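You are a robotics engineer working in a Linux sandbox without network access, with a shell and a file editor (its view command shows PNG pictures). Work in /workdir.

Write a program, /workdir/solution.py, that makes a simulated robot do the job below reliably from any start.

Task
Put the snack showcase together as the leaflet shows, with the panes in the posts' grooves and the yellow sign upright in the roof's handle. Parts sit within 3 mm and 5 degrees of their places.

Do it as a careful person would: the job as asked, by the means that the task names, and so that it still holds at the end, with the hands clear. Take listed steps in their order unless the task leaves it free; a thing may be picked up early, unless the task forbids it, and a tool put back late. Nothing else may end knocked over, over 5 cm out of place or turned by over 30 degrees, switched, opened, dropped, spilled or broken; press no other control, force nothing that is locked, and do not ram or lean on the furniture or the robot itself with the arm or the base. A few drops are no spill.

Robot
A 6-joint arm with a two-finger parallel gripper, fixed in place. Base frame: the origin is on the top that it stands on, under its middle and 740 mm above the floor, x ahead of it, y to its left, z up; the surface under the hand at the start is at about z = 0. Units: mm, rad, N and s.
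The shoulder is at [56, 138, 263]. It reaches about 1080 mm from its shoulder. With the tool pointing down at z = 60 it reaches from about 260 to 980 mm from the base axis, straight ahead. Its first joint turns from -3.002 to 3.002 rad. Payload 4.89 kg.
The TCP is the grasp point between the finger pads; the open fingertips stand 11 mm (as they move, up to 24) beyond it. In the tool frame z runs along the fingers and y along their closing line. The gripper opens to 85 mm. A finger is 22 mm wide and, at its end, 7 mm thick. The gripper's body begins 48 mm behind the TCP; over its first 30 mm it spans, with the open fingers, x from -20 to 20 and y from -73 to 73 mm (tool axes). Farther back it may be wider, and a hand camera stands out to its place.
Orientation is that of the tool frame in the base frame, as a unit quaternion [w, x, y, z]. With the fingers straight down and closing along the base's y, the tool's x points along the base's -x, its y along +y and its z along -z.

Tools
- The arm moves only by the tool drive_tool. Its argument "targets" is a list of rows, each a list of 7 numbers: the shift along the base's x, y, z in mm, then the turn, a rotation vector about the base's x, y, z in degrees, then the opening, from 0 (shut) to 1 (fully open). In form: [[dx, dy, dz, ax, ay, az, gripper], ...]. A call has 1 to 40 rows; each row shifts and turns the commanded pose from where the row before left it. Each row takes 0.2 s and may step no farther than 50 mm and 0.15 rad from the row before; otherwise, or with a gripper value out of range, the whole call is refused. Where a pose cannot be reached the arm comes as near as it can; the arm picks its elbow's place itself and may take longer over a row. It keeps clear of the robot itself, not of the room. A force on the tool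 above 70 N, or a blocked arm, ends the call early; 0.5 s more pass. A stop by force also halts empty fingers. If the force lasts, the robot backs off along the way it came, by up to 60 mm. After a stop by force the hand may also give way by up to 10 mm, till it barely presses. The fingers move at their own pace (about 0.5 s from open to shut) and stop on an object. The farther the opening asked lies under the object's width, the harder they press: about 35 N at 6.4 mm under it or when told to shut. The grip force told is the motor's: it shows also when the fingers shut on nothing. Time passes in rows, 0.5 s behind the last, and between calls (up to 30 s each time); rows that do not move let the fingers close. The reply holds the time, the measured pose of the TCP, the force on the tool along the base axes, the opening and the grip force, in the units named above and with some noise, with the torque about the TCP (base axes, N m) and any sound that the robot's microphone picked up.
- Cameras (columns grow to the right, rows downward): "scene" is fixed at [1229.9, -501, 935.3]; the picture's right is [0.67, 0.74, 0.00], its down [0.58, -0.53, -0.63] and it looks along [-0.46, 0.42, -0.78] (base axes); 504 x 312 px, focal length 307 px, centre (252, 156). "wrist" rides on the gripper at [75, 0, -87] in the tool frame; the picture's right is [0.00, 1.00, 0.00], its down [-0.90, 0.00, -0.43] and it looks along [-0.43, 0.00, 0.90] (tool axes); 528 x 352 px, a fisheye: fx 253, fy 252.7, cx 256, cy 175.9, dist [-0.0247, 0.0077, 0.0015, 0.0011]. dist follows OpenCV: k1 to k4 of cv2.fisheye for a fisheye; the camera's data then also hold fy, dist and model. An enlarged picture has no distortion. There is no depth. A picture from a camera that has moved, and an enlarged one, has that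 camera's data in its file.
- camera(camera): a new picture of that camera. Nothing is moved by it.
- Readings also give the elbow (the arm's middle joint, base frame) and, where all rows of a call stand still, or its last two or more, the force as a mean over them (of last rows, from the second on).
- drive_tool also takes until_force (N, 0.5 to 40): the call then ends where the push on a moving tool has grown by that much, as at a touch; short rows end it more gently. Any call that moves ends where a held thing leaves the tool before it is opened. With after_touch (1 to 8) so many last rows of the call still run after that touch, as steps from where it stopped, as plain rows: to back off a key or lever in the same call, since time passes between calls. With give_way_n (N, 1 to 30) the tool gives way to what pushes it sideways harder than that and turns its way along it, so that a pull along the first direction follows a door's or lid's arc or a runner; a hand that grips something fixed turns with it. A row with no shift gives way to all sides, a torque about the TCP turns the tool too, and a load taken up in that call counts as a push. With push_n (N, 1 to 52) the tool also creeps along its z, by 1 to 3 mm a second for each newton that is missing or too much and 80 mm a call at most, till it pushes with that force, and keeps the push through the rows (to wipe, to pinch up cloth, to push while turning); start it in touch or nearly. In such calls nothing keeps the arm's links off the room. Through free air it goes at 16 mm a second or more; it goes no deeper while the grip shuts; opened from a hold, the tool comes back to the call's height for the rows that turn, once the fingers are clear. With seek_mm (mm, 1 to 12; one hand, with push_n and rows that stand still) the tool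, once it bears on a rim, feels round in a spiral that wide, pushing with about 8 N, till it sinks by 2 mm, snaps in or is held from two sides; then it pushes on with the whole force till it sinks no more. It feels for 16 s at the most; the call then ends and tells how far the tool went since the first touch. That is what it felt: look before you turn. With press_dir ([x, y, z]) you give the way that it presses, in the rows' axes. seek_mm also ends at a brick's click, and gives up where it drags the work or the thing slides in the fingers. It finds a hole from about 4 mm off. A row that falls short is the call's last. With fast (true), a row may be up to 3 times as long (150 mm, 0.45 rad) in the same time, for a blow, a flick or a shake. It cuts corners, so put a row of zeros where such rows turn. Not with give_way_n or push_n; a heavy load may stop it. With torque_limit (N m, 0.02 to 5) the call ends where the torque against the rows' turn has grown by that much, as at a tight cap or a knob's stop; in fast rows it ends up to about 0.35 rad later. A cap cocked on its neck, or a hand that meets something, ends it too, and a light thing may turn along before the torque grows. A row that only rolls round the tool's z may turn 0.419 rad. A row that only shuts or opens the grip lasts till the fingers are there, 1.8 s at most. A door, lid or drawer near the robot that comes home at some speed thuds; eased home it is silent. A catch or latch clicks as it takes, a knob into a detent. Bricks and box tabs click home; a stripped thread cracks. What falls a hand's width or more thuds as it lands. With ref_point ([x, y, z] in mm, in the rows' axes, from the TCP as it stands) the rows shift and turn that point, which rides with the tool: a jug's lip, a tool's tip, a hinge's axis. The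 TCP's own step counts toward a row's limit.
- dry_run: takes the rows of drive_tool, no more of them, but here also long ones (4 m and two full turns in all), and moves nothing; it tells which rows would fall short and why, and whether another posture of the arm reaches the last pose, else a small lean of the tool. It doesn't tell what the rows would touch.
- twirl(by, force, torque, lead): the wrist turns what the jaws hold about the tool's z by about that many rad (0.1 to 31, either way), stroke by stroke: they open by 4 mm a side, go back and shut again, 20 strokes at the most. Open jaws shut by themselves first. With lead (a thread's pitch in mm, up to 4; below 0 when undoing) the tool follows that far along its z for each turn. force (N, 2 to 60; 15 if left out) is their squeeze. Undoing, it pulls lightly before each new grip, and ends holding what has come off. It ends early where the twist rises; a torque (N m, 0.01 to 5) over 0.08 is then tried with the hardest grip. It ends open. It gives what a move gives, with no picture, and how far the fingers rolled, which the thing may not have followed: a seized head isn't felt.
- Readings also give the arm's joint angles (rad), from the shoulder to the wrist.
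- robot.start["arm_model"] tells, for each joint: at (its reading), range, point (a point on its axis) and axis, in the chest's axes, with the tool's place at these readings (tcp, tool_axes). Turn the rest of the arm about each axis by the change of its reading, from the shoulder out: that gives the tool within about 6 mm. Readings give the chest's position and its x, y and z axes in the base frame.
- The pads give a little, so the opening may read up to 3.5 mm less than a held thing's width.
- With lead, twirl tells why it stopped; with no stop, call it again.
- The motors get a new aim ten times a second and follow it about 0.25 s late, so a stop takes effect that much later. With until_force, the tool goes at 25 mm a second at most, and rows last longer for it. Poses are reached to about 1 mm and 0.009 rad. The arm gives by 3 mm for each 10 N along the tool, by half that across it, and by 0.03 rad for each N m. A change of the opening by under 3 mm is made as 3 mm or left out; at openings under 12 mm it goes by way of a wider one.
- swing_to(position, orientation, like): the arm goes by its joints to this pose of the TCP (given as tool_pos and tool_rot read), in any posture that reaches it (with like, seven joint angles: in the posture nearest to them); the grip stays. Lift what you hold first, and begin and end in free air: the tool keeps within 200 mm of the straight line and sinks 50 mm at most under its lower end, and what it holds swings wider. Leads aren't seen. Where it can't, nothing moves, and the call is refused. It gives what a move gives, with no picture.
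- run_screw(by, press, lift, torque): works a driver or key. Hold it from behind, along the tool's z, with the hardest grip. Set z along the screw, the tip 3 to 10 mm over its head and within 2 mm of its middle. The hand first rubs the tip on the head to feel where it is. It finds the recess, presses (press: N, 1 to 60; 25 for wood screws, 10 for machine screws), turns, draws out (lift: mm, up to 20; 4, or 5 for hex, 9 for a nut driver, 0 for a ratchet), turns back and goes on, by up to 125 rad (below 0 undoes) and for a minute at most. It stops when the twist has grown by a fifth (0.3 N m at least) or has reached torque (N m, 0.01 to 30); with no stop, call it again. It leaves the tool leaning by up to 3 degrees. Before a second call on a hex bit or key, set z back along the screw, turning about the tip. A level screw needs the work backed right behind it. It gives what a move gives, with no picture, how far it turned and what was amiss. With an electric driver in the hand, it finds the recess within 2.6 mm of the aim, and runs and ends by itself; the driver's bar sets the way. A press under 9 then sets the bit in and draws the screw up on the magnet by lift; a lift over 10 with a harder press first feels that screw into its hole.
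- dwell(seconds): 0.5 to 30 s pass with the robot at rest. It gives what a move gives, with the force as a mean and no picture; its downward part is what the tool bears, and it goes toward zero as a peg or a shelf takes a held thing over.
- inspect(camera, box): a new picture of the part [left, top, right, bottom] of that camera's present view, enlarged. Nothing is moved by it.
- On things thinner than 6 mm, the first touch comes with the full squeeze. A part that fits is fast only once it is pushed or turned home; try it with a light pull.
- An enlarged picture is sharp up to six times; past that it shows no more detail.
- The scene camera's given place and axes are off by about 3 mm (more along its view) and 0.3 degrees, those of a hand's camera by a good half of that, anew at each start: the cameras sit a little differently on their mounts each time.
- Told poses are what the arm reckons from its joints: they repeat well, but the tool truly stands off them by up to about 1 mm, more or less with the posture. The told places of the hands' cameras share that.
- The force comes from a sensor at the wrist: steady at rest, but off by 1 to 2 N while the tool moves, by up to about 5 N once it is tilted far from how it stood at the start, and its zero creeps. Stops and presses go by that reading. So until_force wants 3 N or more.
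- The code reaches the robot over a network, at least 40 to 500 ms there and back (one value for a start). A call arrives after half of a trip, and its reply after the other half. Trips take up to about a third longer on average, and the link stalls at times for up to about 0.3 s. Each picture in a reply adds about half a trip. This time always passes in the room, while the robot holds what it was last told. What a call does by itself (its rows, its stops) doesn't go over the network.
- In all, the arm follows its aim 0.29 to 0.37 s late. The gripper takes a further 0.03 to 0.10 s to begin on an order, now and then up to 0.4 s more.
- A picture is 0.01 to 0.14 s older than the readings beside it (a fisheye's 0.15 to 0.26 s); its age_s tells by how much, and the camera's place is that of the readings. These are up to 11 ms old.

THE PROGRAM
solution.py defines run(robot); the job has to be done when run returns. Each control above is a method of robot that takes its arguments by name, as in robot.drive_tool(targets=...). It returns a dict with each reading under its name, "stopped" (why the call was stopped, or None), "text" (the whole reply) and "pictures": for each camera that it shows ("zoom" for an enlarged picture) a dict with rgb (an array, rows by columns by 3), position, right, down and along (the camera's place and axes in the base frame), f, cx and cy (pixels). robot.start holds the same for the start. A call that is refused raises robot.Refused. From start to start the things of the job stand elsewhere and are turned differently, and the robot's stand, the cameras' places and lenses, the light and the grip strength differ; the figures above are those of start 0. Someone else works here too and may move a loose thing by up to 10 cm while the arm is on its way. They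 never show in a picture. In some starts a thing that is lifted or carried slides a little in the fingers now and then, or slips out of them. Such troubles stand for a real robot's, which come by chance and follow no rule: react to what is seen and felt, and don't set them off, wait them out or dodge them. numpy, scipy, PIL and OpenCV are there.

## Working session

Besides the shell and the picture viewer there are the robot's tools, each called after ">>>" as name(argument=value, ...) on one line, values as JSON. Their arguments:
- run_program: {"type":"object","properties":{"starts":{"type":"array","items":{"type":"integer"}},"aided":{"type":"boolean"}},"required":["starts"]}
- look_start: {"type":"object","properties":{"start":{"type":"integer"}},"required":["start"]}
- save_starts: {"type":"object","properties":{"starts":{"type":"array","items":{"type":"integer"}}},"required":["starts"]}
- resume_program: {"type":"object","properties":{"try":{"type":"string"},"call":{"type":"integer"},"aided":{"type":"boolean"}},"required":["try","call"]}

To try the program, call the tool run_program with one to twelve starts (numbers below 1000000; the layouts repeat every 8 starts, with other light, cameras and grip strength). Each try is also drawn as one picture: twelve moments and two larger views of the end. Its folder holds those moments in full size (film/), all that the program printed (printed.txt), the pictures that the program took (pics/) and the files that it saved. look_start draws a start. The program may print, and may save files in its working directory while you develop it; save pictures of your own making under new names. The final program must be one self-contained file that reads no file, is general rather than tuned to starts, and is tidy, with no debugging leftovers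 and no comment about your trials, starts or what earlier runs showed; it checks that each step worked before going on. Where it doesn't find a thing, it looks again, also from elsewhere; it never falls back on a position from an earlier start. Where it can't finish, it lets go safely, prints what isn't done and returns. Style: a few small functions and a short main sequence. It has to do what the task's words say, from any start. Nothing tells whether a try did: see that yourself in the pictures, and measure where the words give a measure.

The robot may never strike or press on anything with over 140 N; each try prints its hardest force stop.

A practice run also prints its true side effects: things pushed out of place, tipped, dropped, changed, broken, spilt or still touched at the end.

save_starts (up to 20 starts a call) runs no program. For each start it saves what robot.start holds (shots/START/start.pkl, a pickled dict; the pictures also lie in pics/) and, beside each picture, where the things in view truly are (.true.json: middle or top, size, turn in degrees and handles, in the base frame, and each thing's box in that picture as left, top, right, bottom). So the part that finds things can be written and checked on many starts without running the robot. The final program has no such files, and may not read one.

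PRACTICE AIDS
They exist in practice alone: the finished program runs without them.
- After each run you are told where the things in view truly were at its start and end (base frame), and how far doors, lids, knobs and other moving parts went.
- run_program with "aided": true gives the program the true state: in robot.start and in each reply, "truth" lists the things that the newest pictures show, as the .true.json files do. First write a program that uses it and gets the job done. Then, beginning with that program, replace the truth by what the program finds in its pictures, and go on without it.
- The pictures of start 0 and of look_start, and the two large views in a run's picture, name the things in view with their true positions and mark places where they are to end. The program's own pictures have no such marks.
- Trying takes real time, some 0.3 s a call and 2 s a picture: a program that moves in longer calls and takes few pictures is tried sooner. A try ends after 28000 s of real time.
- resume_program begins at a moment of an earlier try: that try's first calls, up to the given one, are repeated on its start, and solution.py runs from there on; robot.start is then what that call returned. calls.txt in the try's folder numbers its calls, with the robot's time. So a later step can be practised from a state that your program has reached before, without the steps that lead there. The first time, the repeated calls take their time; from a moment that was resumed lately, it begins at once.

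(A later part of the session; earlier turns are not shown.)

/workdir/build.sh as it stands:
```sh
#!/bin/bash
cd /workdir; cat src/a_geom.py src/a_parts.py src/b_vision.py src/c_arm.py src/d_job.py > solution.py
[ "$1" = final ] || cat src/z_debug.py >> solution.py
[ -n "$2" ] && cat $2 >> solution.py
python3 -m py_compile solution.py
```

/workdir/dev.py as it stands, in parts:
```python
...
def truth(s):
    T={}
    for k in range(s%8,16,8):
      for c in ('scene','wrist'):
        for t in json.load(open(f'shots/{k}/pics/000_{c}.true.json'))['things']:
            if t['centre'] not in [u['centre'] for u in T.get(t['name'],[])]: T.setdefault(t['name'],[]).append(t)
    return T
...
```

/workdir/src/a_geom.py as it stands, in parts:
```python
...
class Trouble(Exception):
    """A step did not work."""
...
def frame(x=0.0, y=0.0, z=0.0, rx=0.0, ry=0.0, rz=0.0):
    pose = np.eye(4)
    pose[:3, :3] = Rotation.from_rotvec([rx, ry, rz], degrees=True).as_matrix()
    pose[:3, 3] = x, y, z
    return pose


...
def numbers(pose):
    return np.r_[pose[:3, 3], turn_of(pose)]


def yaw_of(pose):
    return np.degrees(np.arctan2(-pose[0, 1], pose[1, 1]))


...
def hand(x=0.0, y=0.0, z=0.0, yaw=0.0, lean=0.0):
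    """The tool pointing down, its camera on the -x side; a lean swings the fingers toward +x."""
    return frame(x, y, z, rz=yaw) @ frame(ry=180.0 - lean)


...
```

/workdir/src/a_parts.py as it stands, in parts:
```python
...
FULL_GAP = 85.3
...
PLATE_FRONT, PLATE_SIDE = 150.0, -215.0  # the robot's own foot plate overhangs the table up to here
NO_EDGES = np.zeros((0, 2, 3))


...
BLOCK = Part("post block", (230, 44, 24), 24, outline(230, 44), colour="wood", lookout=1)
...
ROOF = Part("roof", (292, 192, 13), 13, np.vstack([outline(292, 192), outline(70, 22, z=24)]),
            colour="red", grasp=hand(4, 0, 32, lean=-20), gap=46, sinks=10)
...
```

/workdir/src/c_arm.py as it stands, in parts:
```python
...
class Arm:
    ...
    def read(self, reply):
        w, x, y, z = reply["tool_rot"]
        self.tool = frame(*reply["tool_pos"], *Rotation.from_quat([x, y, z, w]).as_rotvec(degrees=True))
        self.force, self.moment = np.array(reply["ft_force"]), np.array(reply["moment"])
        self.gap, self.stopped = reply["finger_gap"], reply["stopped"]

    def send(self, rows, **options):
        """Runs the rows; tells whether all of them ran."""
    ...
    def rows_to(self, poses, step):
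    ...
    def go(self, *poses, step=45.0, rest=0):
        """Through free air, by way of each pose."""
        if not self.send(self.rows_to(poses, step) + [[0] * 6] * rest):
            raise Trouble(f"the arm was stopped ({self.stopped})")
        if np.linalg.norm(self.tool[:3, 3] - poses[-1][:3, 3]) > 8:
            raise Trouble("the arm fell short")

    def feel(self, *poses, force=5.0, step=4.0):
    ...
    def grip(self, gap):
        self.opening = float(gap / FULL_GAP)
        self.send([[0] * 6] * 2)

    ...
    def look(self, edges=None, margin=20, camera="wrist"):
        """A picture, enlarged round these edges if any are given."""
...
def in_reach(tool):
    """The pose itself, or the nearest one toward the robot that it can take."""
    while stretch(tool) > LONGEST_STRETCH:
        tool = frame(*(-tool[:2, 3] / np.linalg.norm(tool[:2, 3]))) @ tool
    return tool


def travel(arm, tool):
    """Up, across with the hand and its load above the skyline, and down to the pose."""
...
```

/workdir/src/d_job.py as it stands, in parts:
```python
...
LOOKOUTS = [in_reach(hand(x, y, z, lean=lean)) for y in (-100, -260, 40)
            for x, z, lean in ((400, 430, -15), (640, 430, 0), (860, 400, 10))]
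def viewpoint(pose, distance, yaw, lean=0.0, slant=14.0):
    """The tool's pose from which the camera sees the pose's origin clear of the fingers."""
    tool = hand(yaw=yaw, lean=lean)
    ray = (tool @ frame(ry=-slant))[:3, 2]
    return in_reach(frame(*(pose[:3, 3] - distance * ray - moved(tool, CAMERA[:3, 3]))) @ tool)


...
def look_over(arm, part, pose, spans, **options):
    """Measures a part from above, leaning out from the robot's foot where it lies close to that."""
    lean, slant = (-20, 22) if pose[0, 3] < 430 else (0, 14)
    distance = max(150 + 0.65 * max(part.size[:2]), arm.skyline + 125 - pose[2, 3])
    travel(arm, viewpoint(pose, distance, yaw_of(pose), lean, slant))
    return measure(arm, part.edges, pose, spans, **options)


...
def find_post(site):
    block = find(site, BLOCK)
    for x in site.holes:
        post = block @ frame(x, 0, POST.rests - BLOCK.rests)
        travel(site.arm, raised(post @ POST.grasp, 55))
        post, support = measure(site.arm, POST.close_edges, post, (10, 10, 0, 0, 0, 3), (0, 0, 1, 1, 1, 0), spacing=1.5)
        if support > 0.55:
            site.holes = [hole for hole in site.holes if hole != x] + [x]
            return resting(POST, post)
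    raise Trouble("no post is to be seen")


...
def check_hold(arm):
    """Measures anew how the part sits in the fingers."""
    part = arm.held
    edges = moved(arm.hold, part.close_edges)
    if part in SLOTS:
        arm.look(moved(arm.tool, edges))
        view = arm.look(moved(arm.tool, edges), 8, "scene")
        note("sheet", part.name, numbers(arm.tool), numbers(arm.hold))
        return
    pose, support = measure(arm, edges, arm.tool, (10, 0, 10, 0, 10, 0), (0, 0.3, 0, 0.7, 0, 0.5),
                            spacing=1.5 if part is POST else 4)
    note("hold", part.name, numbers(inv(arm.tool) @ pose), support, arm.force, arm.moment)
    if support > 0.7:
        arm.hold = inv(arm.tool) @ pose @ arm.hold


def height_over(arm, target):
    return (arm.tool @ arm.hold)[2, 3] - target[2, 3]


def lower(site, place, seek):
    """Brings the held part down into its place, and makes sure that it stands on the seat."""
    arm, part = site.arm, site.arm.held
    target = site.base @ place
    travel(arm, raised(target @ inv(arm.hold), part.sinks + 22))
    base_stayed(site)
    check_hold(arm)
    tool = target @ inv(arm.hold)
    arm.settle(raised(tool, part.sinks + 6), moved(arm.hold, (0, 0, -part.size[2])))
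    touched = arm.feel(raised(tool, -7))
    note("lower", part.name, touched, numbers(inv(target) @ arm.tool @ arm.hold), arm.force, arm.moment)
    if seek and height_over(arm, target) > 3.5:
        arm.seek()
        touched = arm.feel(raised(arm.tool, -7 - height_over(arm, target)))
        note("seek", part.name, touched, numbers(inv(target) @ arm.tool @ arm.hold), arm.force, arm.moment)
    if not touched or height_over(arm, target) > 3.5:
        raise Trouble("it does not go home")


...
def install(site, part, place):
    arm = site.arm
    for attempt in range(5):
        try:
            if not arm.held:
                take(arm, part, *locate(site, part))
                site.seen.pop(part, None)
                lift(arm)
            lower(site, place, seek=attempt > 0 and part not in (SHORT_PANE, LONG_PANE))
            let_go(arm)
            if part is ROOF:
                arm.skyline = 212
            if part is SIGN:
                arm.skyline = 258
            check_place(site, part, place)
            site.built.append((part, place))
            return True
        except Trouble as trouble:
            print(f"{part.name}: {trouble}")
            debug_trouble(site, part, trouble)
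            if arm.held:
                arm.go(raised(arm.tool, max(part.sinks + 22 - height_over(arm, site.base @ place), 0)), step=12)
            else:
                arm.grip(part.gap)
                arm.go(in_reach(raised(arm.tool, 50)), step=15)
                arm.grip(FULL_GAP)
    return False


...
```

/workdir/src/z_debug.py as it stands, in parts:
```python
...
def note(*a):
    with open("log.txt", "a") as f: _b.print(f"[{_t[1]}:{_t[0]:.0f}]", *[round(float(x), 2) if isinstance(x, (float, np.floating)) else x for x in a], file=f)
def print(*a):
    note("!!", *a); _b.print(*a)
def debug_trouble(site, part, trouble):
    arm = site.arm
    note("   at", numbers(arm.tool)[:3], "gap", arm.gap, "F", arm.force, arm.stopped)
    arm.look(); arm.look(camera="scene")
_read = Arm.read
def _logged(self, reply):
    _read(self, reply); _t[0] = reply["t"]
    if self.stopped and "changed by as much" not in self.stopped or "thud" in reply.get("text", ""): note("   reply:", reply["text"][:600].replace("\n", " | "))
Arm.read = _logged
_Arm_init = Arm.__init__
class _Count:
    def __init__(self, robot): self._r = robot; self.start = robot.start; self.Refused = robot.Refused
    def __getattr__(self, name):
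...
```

```bash
cd /workdir && cat dev.py devtools.py mont.py && ls runs && ls runs/016_start19 | head -30 && cat shots/0/pics/*scene.true.json | head -80
```

```text
import sys; sys.path.insert(0,'.')
for _f in ('a_geom','a_parts','b_vision'): exec(open(f'src/{_f}.py').read())
import devtools as dv, json, time
np.set_printoptions(precision=2,suppress=True,linewidth=200)
def truth(s):
    T={}
    for k in range(s%8,16,8):
      for c in ('scene','wrist'):
        for t in json.load(open(f'shots/{k}/pics/000_{c}.true.json'))['things']:
            if t['centre'] not in [u['centre'] for u in T.get(t['name'],[])]: T.setdefault(t['name'],[]).append(t)
    return T
def V(path,mount=np.eye(4),gap=85.3):
    v=View(dv.pk(path)[0] if path.endswith('pkl') else dv.load(path),mount); v.hidden=gripper_boxes(v.tool,gap); return v
def overlay(v,edges,pose,sc=2,im=None,col=(255,0,255),boxes=()):
    if im is None: im=cv2.resize(v.lens['rgb'],None,fx=sc,fy=sc,interpolation=cv2.INTER_CUBIC)
    P=moved(pose,dots(edges,3)[0]); P=P[v.shows(P,boxes)]
    for u in v.project(P): cv2.circle(im,tuple(int(round(c*16)) for c in ((u+.5)*sc-.5)),16,col,-1,cv2.LINE_AA,4)
    return im
import glob,re
def runinfo(d):
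    L=open(d+'/log.txt').read()
    return frame(*map(float,re.search(r'mount \[(.*?)\]',L)[1].split()[:6])), frame(*map(float,re.search(r'base \[(.*?)\]',L)[1].split()))
import json, cv2, numpy as np
def load(path):
    path=path.replace('.png','')
    d=json.load(open(path+'.json'))
    p={k:(np.array(v,float) if isinstance(v,list) else v) for k,v in d.items()}
    p['rgb']=cv2.imread(path+'.png')[:,:,::-1].copy()
    return p
def project(pic,P):
    d=np.asarray(P,float)-pic['position']; x,y,z=d@pic['right'],d@pic['down'],d@pic['along']
    if pic.get('model')!='fisheye': return np.stack([pic['f']*x/z+pic['cx'],pic['f']*y/z+pic['cy']],-1)
    r=np.hypot(x,y); th=np.arctan2(r,z); k=pic['dist']
    td=th*(1+k[0]*th**2+k[1]*th**4+k[2]*th**6+k[3]*th**8); s=td/np.maximum(r,1e-9)
    return np.stack([pic['f']*x*s+pic['cx'],pic['fy']*y*s+pic['cy']],-1)
def ray(pic,u,v):
    d=pic['along']+pic['right']*(u-pic['cx'])/pic['f']+pic['down']*(v-pic['cy'])/pic['f']
    return d/np.linalg.norm(d)
def onz(pic,u,v,z):
    d=ray(pic,u,v); return pic['position']+d*(z-pic['position'][2])/d[2]
def tri(*obs):
    A=np.zeros((3,3));b=np.zeros(3)
    for pic,u,v in obs:
        d=ray(pic,u,v); M=np.eye(3)-np.outer(d,d); A+=M; b+=M@pic['position']
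    return np.linalg.solve(A,b)
def top(pic,c,yaw,z,hx,hy,res):
    xs=np.arange(-hx,hx+1e-6,res); ys=np.arange(hy,-hy-1e-6,-res)
    X,Y=np.meshgrid(xs,ys); a=np.radians(yaw)
    P=np.stack([c[0]+X*np.cos(a)-Y*np.sin(a),c[1]+X*np.sin(a)+Y*np.cos(a),np.full_like(X,z)],-1)
    uv=project(pic,P).astype(np.float32)
    return cv2.remap(pic['rgb'],uv[...,0],uv[...,1],cv2.INTER_LINEAR)
def wr(name,rgb): cv2.imwrite(name,np.ascontiguousarray(rgb[:,:,::-1]))
import pickle
def pk(path):
    r=pickle.load(open(path,'rb')); p=list(r['pictures'].values())[0]; return p,r
def grid(ims,cols,sc=1.0):
    ims=[cv2.resize(i,None,fx=sc,fy=sc,interpolation=cv2.INTER_AREA if sc<1 else cv2.INTER_CUBIC) for i in ims]
    h=max(i.shape[0] for i in ims); w=max(i.shape[1] for i in ims); rows=-(-len(ims)//cols)
    M=np.zeros((rows*h,cols*w,3),np.uint8)
    for k,i in enumerate(ims):
        if i.ndim==2: i=np.dstack([i]*3)
        M[k//cols*h:k//cols*h+i.shape[0],k%cols*w:k%cols*w+i.shape[1]]=i
    return M
def fray(pic,u,v):
    if 'dist' not in pic: return ray(pic,u+.5,v+.5)
    x,y=(u+.5-pic['cx'])/pic['f'],(v+.5-pic['cy'])/pic['fy']; td=np.hypot(x,y); th=td; k=pic['dist']
    for _ in range(20): th=td/(1+k[0]*th**2+k[1]*th**4+k[2]*th**6+k[3]*th**8)
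    return pic['along']*np.cos(th)+(pic['right']*x+pic['down']*y)/td*np.sin(th)
def ftri(*obs):
    A=np.zeros((3,3));b=np.zeros(3)
    for pic,u,v in obs:
        d=fray(pic,u,v); M=np.eye(3)-np.outer(d,d); A+=M; b+=M@pic['position']
    return np.linalg.solve(A,b)
def fonz(pic,u,v,z):
    d=fray(pic,u,v); return pic['position']+d*(z-pic['position'][2])/d[2]
import sys, cv2, numpy as np
# mont.py out cols scale files...
out,cols,sc=sys.argv[1],int(sys.argv[2]),float(sys.argv[3])
ims=[cv2.imread(f) for f in sys.argv[4:]]
ims=[cv2.resize(i,None,fx=sc,fy=sc,interpolation=cv2.INTER_CUBIC if sc>=1 else cv2.INTER_AREA) for i in ims]
h=max(i.shape[0] for i in ims); w=max(i.shape[1] for i in ims)
rows=-(-len(ims)//cols)
M=np.zeros((rows*h,cols*w,3),np.uint8)
for k,i in enumerate(ims):
    y,x=k//cols*h,k%cols*w
    M[y:y+i.shape[0],x:x+i.shape[1]]=i
    cv2.putText(M,sys.argv[4+k].split('/')[-1][:-4],(x+3,y+14),0,0.45,(0,255,255),1)
cv2.imwrite(out,M)
002_start1
003_start1
004_start1
005_start1
006_start0
006_start1
006_start2
006_start3
006_start4
006_start5
006_start6
006_start7
007_start1
008_start1
009_start1
010_start1
010_start4
011_start1
011_start4
012_start1
012_start4
013_start4
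014_start1
015_start1
016_start16
016_start19
calls.txt
film
film.png
fit001.jpg
fit002.jpg
fit003.jpg
fit004.jpg
fit005.jpg
fit006.jpg
fit007.jpg
fit008.jpg
fit009.jpg
fit010.jpg
fit011.jpg
fit012.jpg
fit013.jpg
fit014.jpg
fit015.jpg
fit016.jpg
fit017.jpg
fit018.jpg
fit019.jpg
fit020.jpg
fit021.jpg
fit022.jpg
fit023.jpg
fit024.jpg
fit025.jpg
fit026.jpg
fit027.jpg
{"time_s": 0.0, "things": [{"name": "showcase base", "centre": [602.0, -119.0, 29.0], "size": [294.0, 194.0, 57.0], "yaw": -2.0, "tilt": 0, "foot_top_z": [0.0, 57.0], "box": [171, 121, 260, 201]}, {"name": "water pan", "centre": [397.0, 60.0, 14.0], "size": [190.0, 90.0, 28.0], "yaw": 1.0, "tilt": 0, "foot_top_z": [0.0, 28.0], "box": [197, 94, 240, 128]}, {"name": "snack tray", "centre": [831.0, -202.0, 10.0], "size": [72.0, 130.0, 20.0], "yaw": 0.0, "tilt": 0, "foot_top_z": [0.0, 20.0], "box": [217, 195, 258, 233]}, {"name": "snack tray", "centre": [925.0, -163.0, 10.0], "size": [72.0, 130.0, 20.0], "yaw": 3.0, "tilt": 0, "foot_top_z": [0.0, 20.0], "box": [245, 205, 286, 246]}, {"name": "snack tray", "centre": [1075.0, -170.0, 10.0], "size": [72.0, 130.0, 20.0], "yaw": -12.0, "tilt": 0, "foot_top_z": [0.0, 20.0], "box": [275, 240, 322, 282]}, {"name": "corner post", "centre": [606.0, 34.0, 84.0], "size": [20.0, 20.0, 160.0], "yaw": -1.0, "tilt": 0, "foot_top_z": [4.0, 164.0], "box": [241, 110, 249, 141]}, {"name": "corner post", "centre": [666.0, 33.0, 84.0], "size": [20.0, 20.0, 160.0], "yaw": -1.0, "tilt": 0, "foot_top_z": [4.0, 164.0], "box": [252, 119, 260, 150]}, {"name": "corner post", "centre": [726.0, 31.0, 84.0], "size": [20.0, 20.0, 160.0], "yaw": -1.0, "tilt": 0, "foot_top_z": [4.0, 164.0], "box": [263, 128, 272, 159]}, {"name": "corner post", "centre": [786.0, 30.0, 84.0], "size": [20.0, 20.0, 160.0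], "yaw": -1.0, "tilt": 0, "foot_top_z": [4.0, 164.0], "box": [273, 138, 284, 169]}, {"name": "short pane", "centre": [939.0, 37.0, 70.0], "size": [150.0, 4.0, 127.0], "yaw": -26.0, "tilt": 2, "foot_top_z": [6.0, 133.0], "box": [301, 156, 326, 210]}, {"name": "short pane", "centre": [953.0, 67.0, 70.0], "size": [150.0, 4.0, 127.0], "yaw": -26.0, "tilt": 2, "foot_top_z": [6.0, 133.0], "box": [310, 154, 335, 209]}, {"name": "long pane", "centre": [968.0, 96.0, 70.0], "size": [250.0, 4.0, 127.0], "yaw": -26.0, "tilt": 2, "foot_top_z": [6.0, 133.0], "box": [312, 140, 353, 220]}, {"name": "long pane", "centre": [982.0, 126.0, 70.0], "size": [250.0, 4.0, 127.0], "yaw": -26.0, "tilt": 2, "foot_top_z": [6.0, 133.0], "box": [320, 140, 363, 215]}, {"name": "showcase roof", "centre": [271.0, -141.0, 20.0], "size": [292.0, 192.0, 40.0], "yaw": -6.0, "tilt": 0, "foot_top_z": [0.0, 40.0], "box": [129, 91, 199, 151]}, {"name": "snack sign", "centre": [923.0, 6.0, 36.0], "size": [130.0, 3.0, 60.0], "yaw": -26.0, "tilt": 0, "foot_top_z": [6.0, 66.0], "box": [293, 171, 310, 210]}, {"name": "post block", "centre": [696.0, 32.0, 12.0], "size": [230.0, 44.0, 24.0], "yaw": -1.0, "tilt": 0, "foot_top_z": [0.0, 24.0], "box": [238, 135, 286, 177]}]}
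```

View /workdir/start0/pics/000_scene.png

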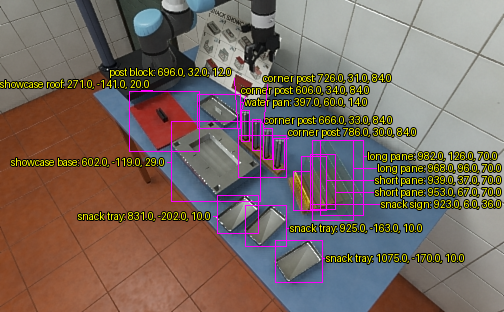

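```bash
cd /workdir && cat > tmp/lay.py <<'E'
exec(open('dev.py').read())
for s in range(8):
    T=truth(s); print('--',s)
    for k,v in T.items():
        if k in('corner post','short pane','long pane'): continue
        u=[]
        for t in v:
            if not any(np.hypot(t['centre'][0]-w[0],t['centre'][1]-w[1])<5 for w in u): u.append((int(t['centre'][0]),int(t['centre'][1]),int(t['yaw'])))
        print('  ',k,u)
E
python3 tmp/lay.py; grep -vE 'fit[0-9]' runs/016_start19/log.txt | cut -c1-190
```

```text
-- 0
   showcase base [(602, -119, -2)]
   water pan [(397, 60, 1)]
   snack tray [(831, -202, 0), (925, -163, 3), (1075, -170, -12)]
   showcase roof [(271, -141, -6)]
   snack sign [(923, 6, -26)]
   post block [(696, 32, -1)]
-- 1
   showcase base [(599, -116, 2)]
   water pan [(268, -2, 15)]
   snack tray [(811, -232, 6), (917, -243, -5), (1079, -191, 19)]
   showcase roof [(261, -189, 2)]
   snack sign [(888, -107, -3)]
   leaflet [(376, 244, -2)]
   post block [(565, 51, 1)]
-- 2
   showcase base [(600, -129, 9)]
   water pan [(262, -13, 1)]
   snack tray [(827, -242, 0), (931, -235, 1), (1066, -224, -11)]
   showcase roof [(271, -184, 2)]
   snack sign [(953, -89, -9)]
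   leaflet [(318, 222, -6)]
   post block [(631, 47, -4)]
-- 3
   showcase base [(613, -68, 0)]
   water pan [(319, 50, 6)]
   snack tray [(816, -170, 1), (916, -184, -4), (1031, -201, -8)]
   showcase roof [(254, -162, 0)]
   snack sign [(925, -9, -31)]
   post block [(668, 93, 1)]
-- 4
   showcase base [(592, -176, -9)]
   water pan [(298, -34, -6)]
   snack tray [(816, -262, -5), (915, -306, 1), (1040, -283, 22)]
   showcase roof [(254, -238, 6)]
   snack sign [(906, -78, -19)]
   post block [(666, 23, -3)]
-- 5
   showcase base [(605, -151, 4)]
   water pan [(283, -17, 0)]
   snack tray [(822, -222, -9), (926, -222, 1), (1054, -192, -1)]
   showcase roof [(243, -205, 4)]
   snack sign [(945, -51, 14)]
   post block [(538, 24, -12)]
-- 6
   showcase base [(604, -165, 4)]
   water pan [(295, -12, 19)]
   snack tray [(819, -289, 6), (927, -295, -6), (1055, -252, -13)]
   showcase roof [(283, -220, 0)]
   snack sign [(846, -69, -25)]
   post block [(535, -5, 7)]
-- 7
   showcase base [(596, -165, -9)]
   water pan [(247, -17, -21)]
   snack tray [(822, -174, -2), (920, -222, 6), (1079, -201, 12)]
   showcase roof [(266, -212, 1)]
   snack sign [(933, 0, 35)]
   post block [(611, 32, 8)]
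[13:23] mount [ 0.98  1.62 -0.66 -0.08 -0.27  0.32]
[13:23] base [611.93 -66.48  52.     0.     0.    -0.44]
[27:50] grab water pan 2.9 [-0.9 -0.7  0.2]
[30:57] base [ 0.19 -0.5  -0.01  0.   -0.    0.08] 1.0
[31:57] hold water pan [-0.46 -0.05  0.65  0.12 -0.06  0.25] 1.0 [-0.8  0.  -1.9] [-0.01 -0.12  0.03]
[38:69] lower water pan True [ 1.3  -0.1  -0.77  0.08  0.01 -0.14] [-0.8 -0.6 -0.7] [-0.01 -0.24  0.03]
[43:76] placed water pan [ 0.82  0.07  1.38 -0.1  -0.09 -0.13] 1.0
[58:98] grab tray 2.9 [-0.5  0.7  0.2]
[61:104] base [ 0.64 -0.61  0.74  0.   -0.    0.01] 1.0
[62:104] hold tray [-1.07 -0.04  0.78 -0.   -0.01 -0.08] 0.98 [-0.4  0.8 -0.7] [-0.16 -0.06  0.  ]
[69:115] lower tray True [ 0.02 -0.24 -0.55  0.12 -0.01  0.07] [-0.3 -0.4  0.9] [ 0.05  0.   -0.01]
[74:122] placed tray [-0.87 -0.26 -0.19 -0.01  0.84 -0.13] 1.0
[85:140] grab tray 2.9 [-0.2 -0.4  0. ]
[88:147] base [ 0.26 -0.81  0.57  0.    0.    0.04] 1.0
[89:147] hold tray [-1.86 -0.05  5.88  0.3   0.83 -0.1 ] 0.92 [ 0.1  0.  -0.4] [-0.04  0.01  0.  ]
[96:158] lower tray True [-0.34 -0.27 -1.05  0.27 -0.08  0.09] [0.  0.  0.6] [-0.11 -0.06  0.  ]
[101:165] placed tray [ 0.01 -0.16 -0.33  0.43  0.09 -0.25] 1.0
[127:222] grab tray 2.9 [-0.6  0.8  0.7]
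[130:228] base [-0.53 -0.03  0.8   0.    0.   -0.11] 0.93
[131:228] hold tray [-0.89 -0.15 -0.35  0.61 -0.73  0.25] 0.7 [-0.4  0.3 -0.8] [-0.07 -0.04 -0.01]
[134:234] lower tray True [ 0.99 -0.13  1.38  0.13  0.09 -0.24] [-0.9  0.5  1.1] [-0.13 -0.15 -0.05]
[139:241] placed tray [-0.43 -0.17 -0.23  0.24  0.41 -0.01] 1.0
[154:262] grab post 20.0 [-0.6 -0.1  1.3]
[157:267] base [-0.34  0.31 -0.35  0.    0.   -0.05] 0.99
[158:267] hold post [-0.36  0.14 -0.94  0.26 -0.32  0.03] 1.0 [-0.1  0.4 -0.9] [-0.04 -0.03  0.02]
[165:279] lower post True [ 0.58 -0.27  0.84 -0.04  0.02  0.07] [-0.5 -0.3  0.7] [ 0.13 -0.18  0.01]
[169:283] placed post [-0.76 -0.59  1.06  0.   -0.   -0.07] 0.62
[179:295] !! post: no post is to be seen
[179:295]    at [772.86  96.33 208.36] gap 40.3 F [-0.8 -0.3  0.6] None
[199:317] grab post 20.0 [0.  0.3 0.7]
[202:324] base [-0.1  -0.09  0.87  0.   -0.   -0.06] 0.98
[203:324] hold post [-0.28  0.06  1.31  0.03 -0.23  0.1 ] 1.0 [ 0.2  0.4 -1. ] [-0.05  0.01  0.  ]
[207:332] lower post True [ 0.13  0.29  0.99 -0.26  0.23  0.12] [ 0.  -0.7  0.9] [ 0.09 -0.04  0.02]
[211:335] placed post [-0.09 -0.48  0.93  0.   -0.   -0.06] 0.64
[226:355] grab post 20.0 [-0.4 -0.2  1.1]
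[229:360] base [-0.75 -0.87 -0.42  0.   -0.   -0.11] 1.0
[230:360] hold post [-0.19 -0.03 -1.15 -0.26 -0.34  0.16] 0.95 [ 0.  -0.5 -0.9] [ 0.08 -0.01  0.01]
[237:372] lower post True [ 0.21 -0.43  1.35 -0.09 -0.23  0.06] [-1.  -0.5  0.3] [ 0.06 -0.21  0.01]
[241:376] placed post [-0.56 -1.07  0.88 -0.    0.    0.  ] 0.63
[251:389] grab post 20.0 [-0.5  0.2  0.7]
[254:396] base [-0.13 -0.65  0.64  0.    0.   -0.05] 0.98
[255:396] hold post [-0.61 -0.04 -1.11 -0.3  -0.5   0.07] 0.99 [ 0.1 -1.1 -0.9] [0.15 0.01 0.01]
[262:407] lower post True [ 0.03 -0.76  1.01 -0.05  0.07  0.03] [ 0.1 -1.   0.2] [ 0.13 -0.01  0.  ]
[266:411] placed post [ 0.1  -1.25  0.98  0.   -0.   -0.08] 0.7
[276:426] grab short pane 4.0 [-0.3  0.2  0.2]
[279:434] base [ 0.15 -0.49  0.04  0.    0.   -0.14] 0.97
[281:434] sheet short pane [ 482.07  -65.64  326.63 -115.41  117.2    20.64] [  -1.45    0.     -4.26   -0.   -160.31   -0.  ]
[287:449] lower short pane True [-0.91 -0.08  0.4   0.04 -0.18  0.21] [-0.7 -0.7  0.4] [ 0.15 -0.12 -0.02]
[292:456] placed short pane [ 4.38  0.88 -0.27  0.02 -0.02  0.07] 0.74
[306:477] grab short pane 4.0 [0.  0.  0.9]
[309:485] base [-0.19  0.24  0.63  0.    0.    0.03] 0.98
[311:485] sheet short pane [ 742.47  -67.03  325.65 -115.33  117.18   20.52] [  -1.6     0.     -4.74   -0.   -160.17   -0.  ]
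[318:502] lower short pane True [-0.03 -0.89  0.3   0.22 -0.21  0.15] [-0.9  0.  -0.2] [-0.02 -0.17 -0.04]
[323:508] placed short pane [ 0.48  0.27  0.21 -0.02 -0.02 -0.01] 0.69
[336:528] grab long pane 4.0 [-0.8 -0.3  1.5]
[339:534] base [-0.99  0.45 -0.16 -0.   -0.   -0.11] 1.0
[341:534] sheet long pane [612.81  13.3  325.81   0.91 159.69   0.11] [  -1.55    0.     -4.65   -0.   -159.71   -0.  ]
[347:550] lower long pane True [ 0.08 -0.41 -0.   -0.01 -0.11 -0.14] [-0.4 -0.7 -0.1] [0.02 0.03 0.05]
[352:557] placed long pane [ 4.85  0.13 -0.79  0.09  0.04 -0.28] 0.74
[366:576] grab long pane 4.0 [ 0.1 -0.6  1.4]
[369:583] base [-0.54  0.55 -0.01  0.   -0.   -0.06] 1.0
[371:583] sheet long pane [ 608.8  -147.21  326.24    0.54  160.03    0.09] [  -0.71    0.     -4.43   -0.   -159.63   -0.  ]
[378:600] lower long pane True [ 0.4   0.2   0.4  -0.16 -0.13  0.07] [-0.9  0.3  2.6] [-0.01  0.34 -0.01]
[383:606] placed long pane [ 2.81  0.05  0.06 -0.05  0.09 -0.15] 0.73
[393:622] grab roof 22.1 [-0.1 -0.8 -0.7]
[394:625] !! roof: the arm fell short
[394:625]    at [ 273.2 -161.2  120. ] gap 22.1 F [-0.5 -0.2 -4.8] None
[400:633] hold roof [-0.05  0.12  0.35  0.07 -0.2   0.3 ] 0.94 [-0.3 -0.5 -5.5] [ 0.04 -0.01  0.  ]
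[403:638] lower roof True [-0.56 -0.16 -0.34 -0.01  0.03 -0.19] [-0.5 -0.4 -4.2] [ 0.01 -0.14  0.01]
[408:644] placed roof [-0.84  0.12  0.08 -0.04  0.11 -0.11] 0.98
[419:661] grab sign 2.9 [-0.7 -0.4  1.1]
[424:667] sheet sign [612.97 -66.62 293.05   0.8  159.96   0.51] [   0.39    0.     -0.14   -0.   -159.82   -0.  ]
[428:674] lower sign True [ 0.26 -0.31  0.1   0.06 -0.1   0.11] [-0.2 -0.3  0.7] [ 0.03 -0.01 -0.01]
[433:680] placed sign [ 0.99  0.32  0.16  0.37  0.03 -0.11] 0.82
```

```bash
cd /workdir && sed -n '390,400p' runs/016_start19/calls.txt | cut -c1-700; grep -E '!!|   at|reply' runs/016_start16/log.txt | cut -c1-300; grep -vE 'fit[0-9]' runs/016_start16/log.txt | grep -E 'hold|lower' | cut -c1-160
```

```text
390 617.2 s inspect
391 618.6 s drive_tool
392 620.7 s drive_tool
393 622.2 s drive_tool
394 625.1 s drive_tool
395 625.2 s camera
396 625.4 s camera
397 628.7 s drive_tool
398 632.6 s drive_tool
399 632.7 s camera
400 632.9 s inspect
[24:51] !! water pan: it is no longer where it was
[24:51]    at [401.69  62.47  64.2 ] gap 30.1 F [-0.2  1.3  0.2] None
[98:191] !! tray: the arm fell short
[98:191]    at [ 513.2 -176.2  125.2] gap 2.9 F [ 0.7  0.3 -0.5] None
[192:370] !! post: no post is to be seen
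[192:370]    at [801.13  29.14 208.07] gap 40.3 F [0.2 0.2 0.2] None
[207:390] !! post: no post is to be seen
[207:390]    at [774.79  30.41 208.35] gap 85.1 F [-0.5  0.1  0.3] None
[222:411] !! post: no post is to be seen
[222:411]    at [797.86  29.69 208.27] gap 85.1 F [-0.1  0.   0.3] None
[262:474] !! post: no post is to be seen
[262:474]    at [710.87  32.13 208.02] gap 40.3 F [0.5 0.5 0.4] None
[317:562] !! post: it does not go home
[317:562]    at [ 468.4 -191.9  203.4] gap 20.0 F [0.2 0.1 0.9] stopped in row 4: the force on the tool changed by as much as was asked; the commanded pose now lies on the row's line, as far along as the tool got
[381:684] !! short pane: it does not go home
[381:684]    at [ 732.5 -123.2  178.1] gap 4.0 F [-0.6 -0.2  0.8] stopped in row 40: the force on the tool changed by as much as was asked; the commanded pose now lies on the row's line, as far along as the tool got
[395:711] !! short pane: it does not go home
[395:711]    at [ 731.5 -123.   178. ] gap 4.0 F [ 0.  -0.4  0.2] stopped in row 40: the force on the tool changed by as much as was asked; the commanded pose now lies on the row's line, as far along as the tool got
[404:729] !! short pane: it does not go home
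[404:729]    at [ 732.9 -123.1  178.1] gap 4.0 F [-0.1  0.   0.2] stopped in row 40: the force on the tool changed by as much as was asked; the commanded pose now lies on the row's line, as far along as the tool got
[416:752] !! short pane: it does not go home
[416:752]    at [ 732.8 -123.   177.8] gap 4.0 F [-0.5  0.1  0.7] stopped in row 40: the force on the tool changed by as much as was asked; the commanded pose now lies on the row's line, as far along as the tool got
[430:779] !! short pane: it does not go home
[430:779]    at [ 732.3 -123.   177.7] gap 4.0 F [-0.5 -0.4  0.8] stopped in row 40: the force on the tool changed by as much as was asked; the commanded pose now lies on the row's line, as far along as the tool got
[45:88] hold water pan [-1.39  0.06  0.42  0.17  0.01  0.2 ] 1.0 [ 0.   1.3 -1.6] [-0.17 -0.04  0.04]
[49:97] lower water pan True [-0.01  0.11 -0.88 -0.03  0.02  0.04] [-1.1  1.6  0.6] [-0.17 -0.24  0.07]
[72:138] hold tray [-1.41  0.06  0.37  0.13  0.2  -0.16] 0.95 [ 0.3  0.1 -0.4] [-0.07  0.02  0.01]
[76:147] lower tray True [ 0.2   0.02 -0.17 -0.   -0.02 -0.29] [0.2 0.  1.4] [-0.04  0.01 -0.01]
[104:195] hold tray [-1.44  0.03  0.47  0.53 -0.02  0.04] 1.0 [-0.1  0.3 -0.6] [-0.11 -0.01 -0.03]
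[107:202] lower tray True [ 0.26 -0.17 -0.34 -0.07 -0.12 -0.27] [-0.1  0.3  1.2] [-0.07 -0.04  0.03]
[143:286] hold tray [-0.11  0.11  2.1  -0.32 -3.4  -0.05] 0.76 [ 0.  -1.2  0.1] [0.12 0.05 0.1 ]
[145:291] lower tray True [ 0.66  0.17  0.04  0.18 -0.48  0.11] [ 1.  -1.4  2.4] [ 0.16 -0.04  0.04]
[171:336] hold post [-0.55  0.02  0.27 -0.04 -0.07  0.11] 0.99 [ 0.3  0.  -0.2] [0.01 0.03 0.01]
[178:350] lower post True [-0.1   0.05  1.03  0.04 -0.3  -0.22] [0.  0.1 1. ] [-0.07 -0.01  0.01]
[241:439] hold post [-0.42 -0.02 -1.02 -0.16 -0.21  0.16] 1.0 [ 0.2  0.4 -0.2] [-0.05  0.03  0.01]
[248:453] lower post True [-0.12 -0.05  0.92  0.15  0.13 -0.15] [0.8 0.4 0.8] [-0.14 -0.01 -0.01]
[285:508] hold post [-0.34  0.07  0.86  0.03 -0.57  0.18] 0.97 [ 0.3  0.6 -0.7] [-0.08  0.04 -0.01]
[292:522] lower post True [-0.01  0.26  1.44 -0.27 -0.12 -0.17] [ 0.5 -0.1  1.4] [-0.11 -0.08 -0.01]
[310:550] hold post [-0.4   0.08  1.12  0.06 -0.24  0.11] 0.98 [0.  0.4 0. ] [-0.06  0.   -0.02]
[317:562] lower post True [-0.24  0.49 30.78 -0.3   0.21  0.01] [0.2 0.1 0.9] [ 0.02  0.04 -0.03]
[323:567] hold post [ 0.01  0.03 -0.07 -0.02  0.04  0.04] 0.98 [-0.2  0.2 -1. ] [-0.02 -0.02 -0.02]
[328:578] lower post True [ 0.37 -0.94  0.95  0.19  0.03 -0.03] [ 0.  -0.3  0.7] [-0.06 -0.11  0.  ]
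[354:629] lower short pane True [-0.24 -0.71  1.5   0.16  0.08 -0.06] [-0.3 -0.3  1.1] [ 0.03 -0.01 -0.03]
[381:684] lower short pane True [-0.24 -0.28  4.7  -0.34  0.06  0.02] [-0.6 -0.2  0.8] [-0.12 -0.07 -0.06]
[395:711] lower short pane True [-0.1   0.69  4.6  -0.01 -0.11 -0.01] [ 0.  -0.4  0.2] [-0.09 -0.14 -0.04]
[404:729] lower short pane True [-0.14 -0.7   4.7  -0.18 -0.1   0.05] [-0.1  0.   0.2] [-0.15 -0.04 -0.02]
[416:752] lower short pane True [-0.   -0.62  4.4   0.07  0.32  0.01] [-0.5  0.1  0.7] [-0.03 -0.09 -0.05]
[430:779] lower short pane True [-0.04 -0.1   4.3  -0.13  0.14  0.22] [-0.5 -0.4  0.8] [-0.01 -0.08 -0.04]
```

```bash
cd /workdir && python3 - <<'E'
import re
def sub(path, old, new):
    s=open(path).read(); assert s.count(old)==1,(path,old,s.count(old)); open(path,'w').write(s.replace(old,new))
sub('src/c_arm.py','''        if not self.send(self.rows_to(poses, step) + [[0] * 6] * rest):
            raise Trouble(f"the arm was stopped ({self.stopped})")
        if np.linalg.norm(self.tool[:3, 3] - poses[-1][:3, 3]) > 8:
            raise Trouble("the arm fell short")
''','''        for way, allowed in ((poses, 6), (poses[-1:], 20)):
            if not self.send(self.rows_to(way, step) + [[0] * 6] * rest):
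                raise Trouble(f"the arm was stopped ({self.stopped})")
            if np.linalg.norm(self.tool[:3, 3] - poses[-1][:3, 3]) < allowed:
                return
            note("   short", numbers(self.tool)[:3], numbers(poses[-1])[:3])
        raise Trouble("the arm fell short")
''')
sub('src/a_parts.py','NO_EDGES = np.zeros((0, 2, 3))\n','')
sub('src/d_job.py','''    travel(arm, viewpoint(pose, distance, yaw_of(pose), lean, slant))
''','''    aside = frame(y=-110 if part is BLOCK else 0)    # from straight above, the posts hide their block's ends
    travel(arm, viewpoint(pose @ aside, distance, yaw_of(pose), lean, slant))
''')
sub('src/d_job.py','''(10, 10, 0, 0, 0, 3), (0, 0, 1, 1, 1, 0), spacing=1.5)
        if support > 0.55:''','''(14, 10, 0, 0, 0, 3), (0, 0, 1, 1, 1, 0), spacing=1.5)
        if support > 0.68:''')
sub('src/d_job.py','''    if support > 0.7:
        arm.hold''','''    if support > 0.85:
        arm.hold''')
sub('src/d_job.py','''    if seek and height_over(arm, target) > 3.5:''','''    allowed = 3.5 if part is ROOF else min(0.7 * part.sinks, 20)
    if seek and height_over(arm, target) > allowed:''')
sub('src/d_job.py','''    if not touched or height_over(arm, target) > 3.5:''','''    if not touched or height_over(arm, target) > allowed:''')
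sub('src/d_job.py','''            debug_trouble(site, part, trouble)
''','''            if debug_trouble(site, part, trouble):
                return False
''')
sub('src/z_debug.py','''    arm.look(); arm.look(camera="scene")
''','''    arm.look(); arm.look(camera="scene")
    if "slipped" in str(trouble):
        arm.robot.dwell(seconds=1); arm.look(camera="scene"); arm.grip(FULL_GAP); arm.look()
        here = arm.tool
        arm.go(in_reach(frame(*here[:2, 3], 350, rz=yaw_of(here)) @ hand()), rest=2); arm.look()
        for tool in LOOKOUTS[:3]:
            travel(arm, tool); arm.look()
        return True
''')
sub('src/z_debug.py','''or "thud" in reply.get("text", ""):''','''or "thud" in reply.get("text", "") or (self.held and self.gap < 1):''')
E
./build.sh dev
```

```text
(no output)
```

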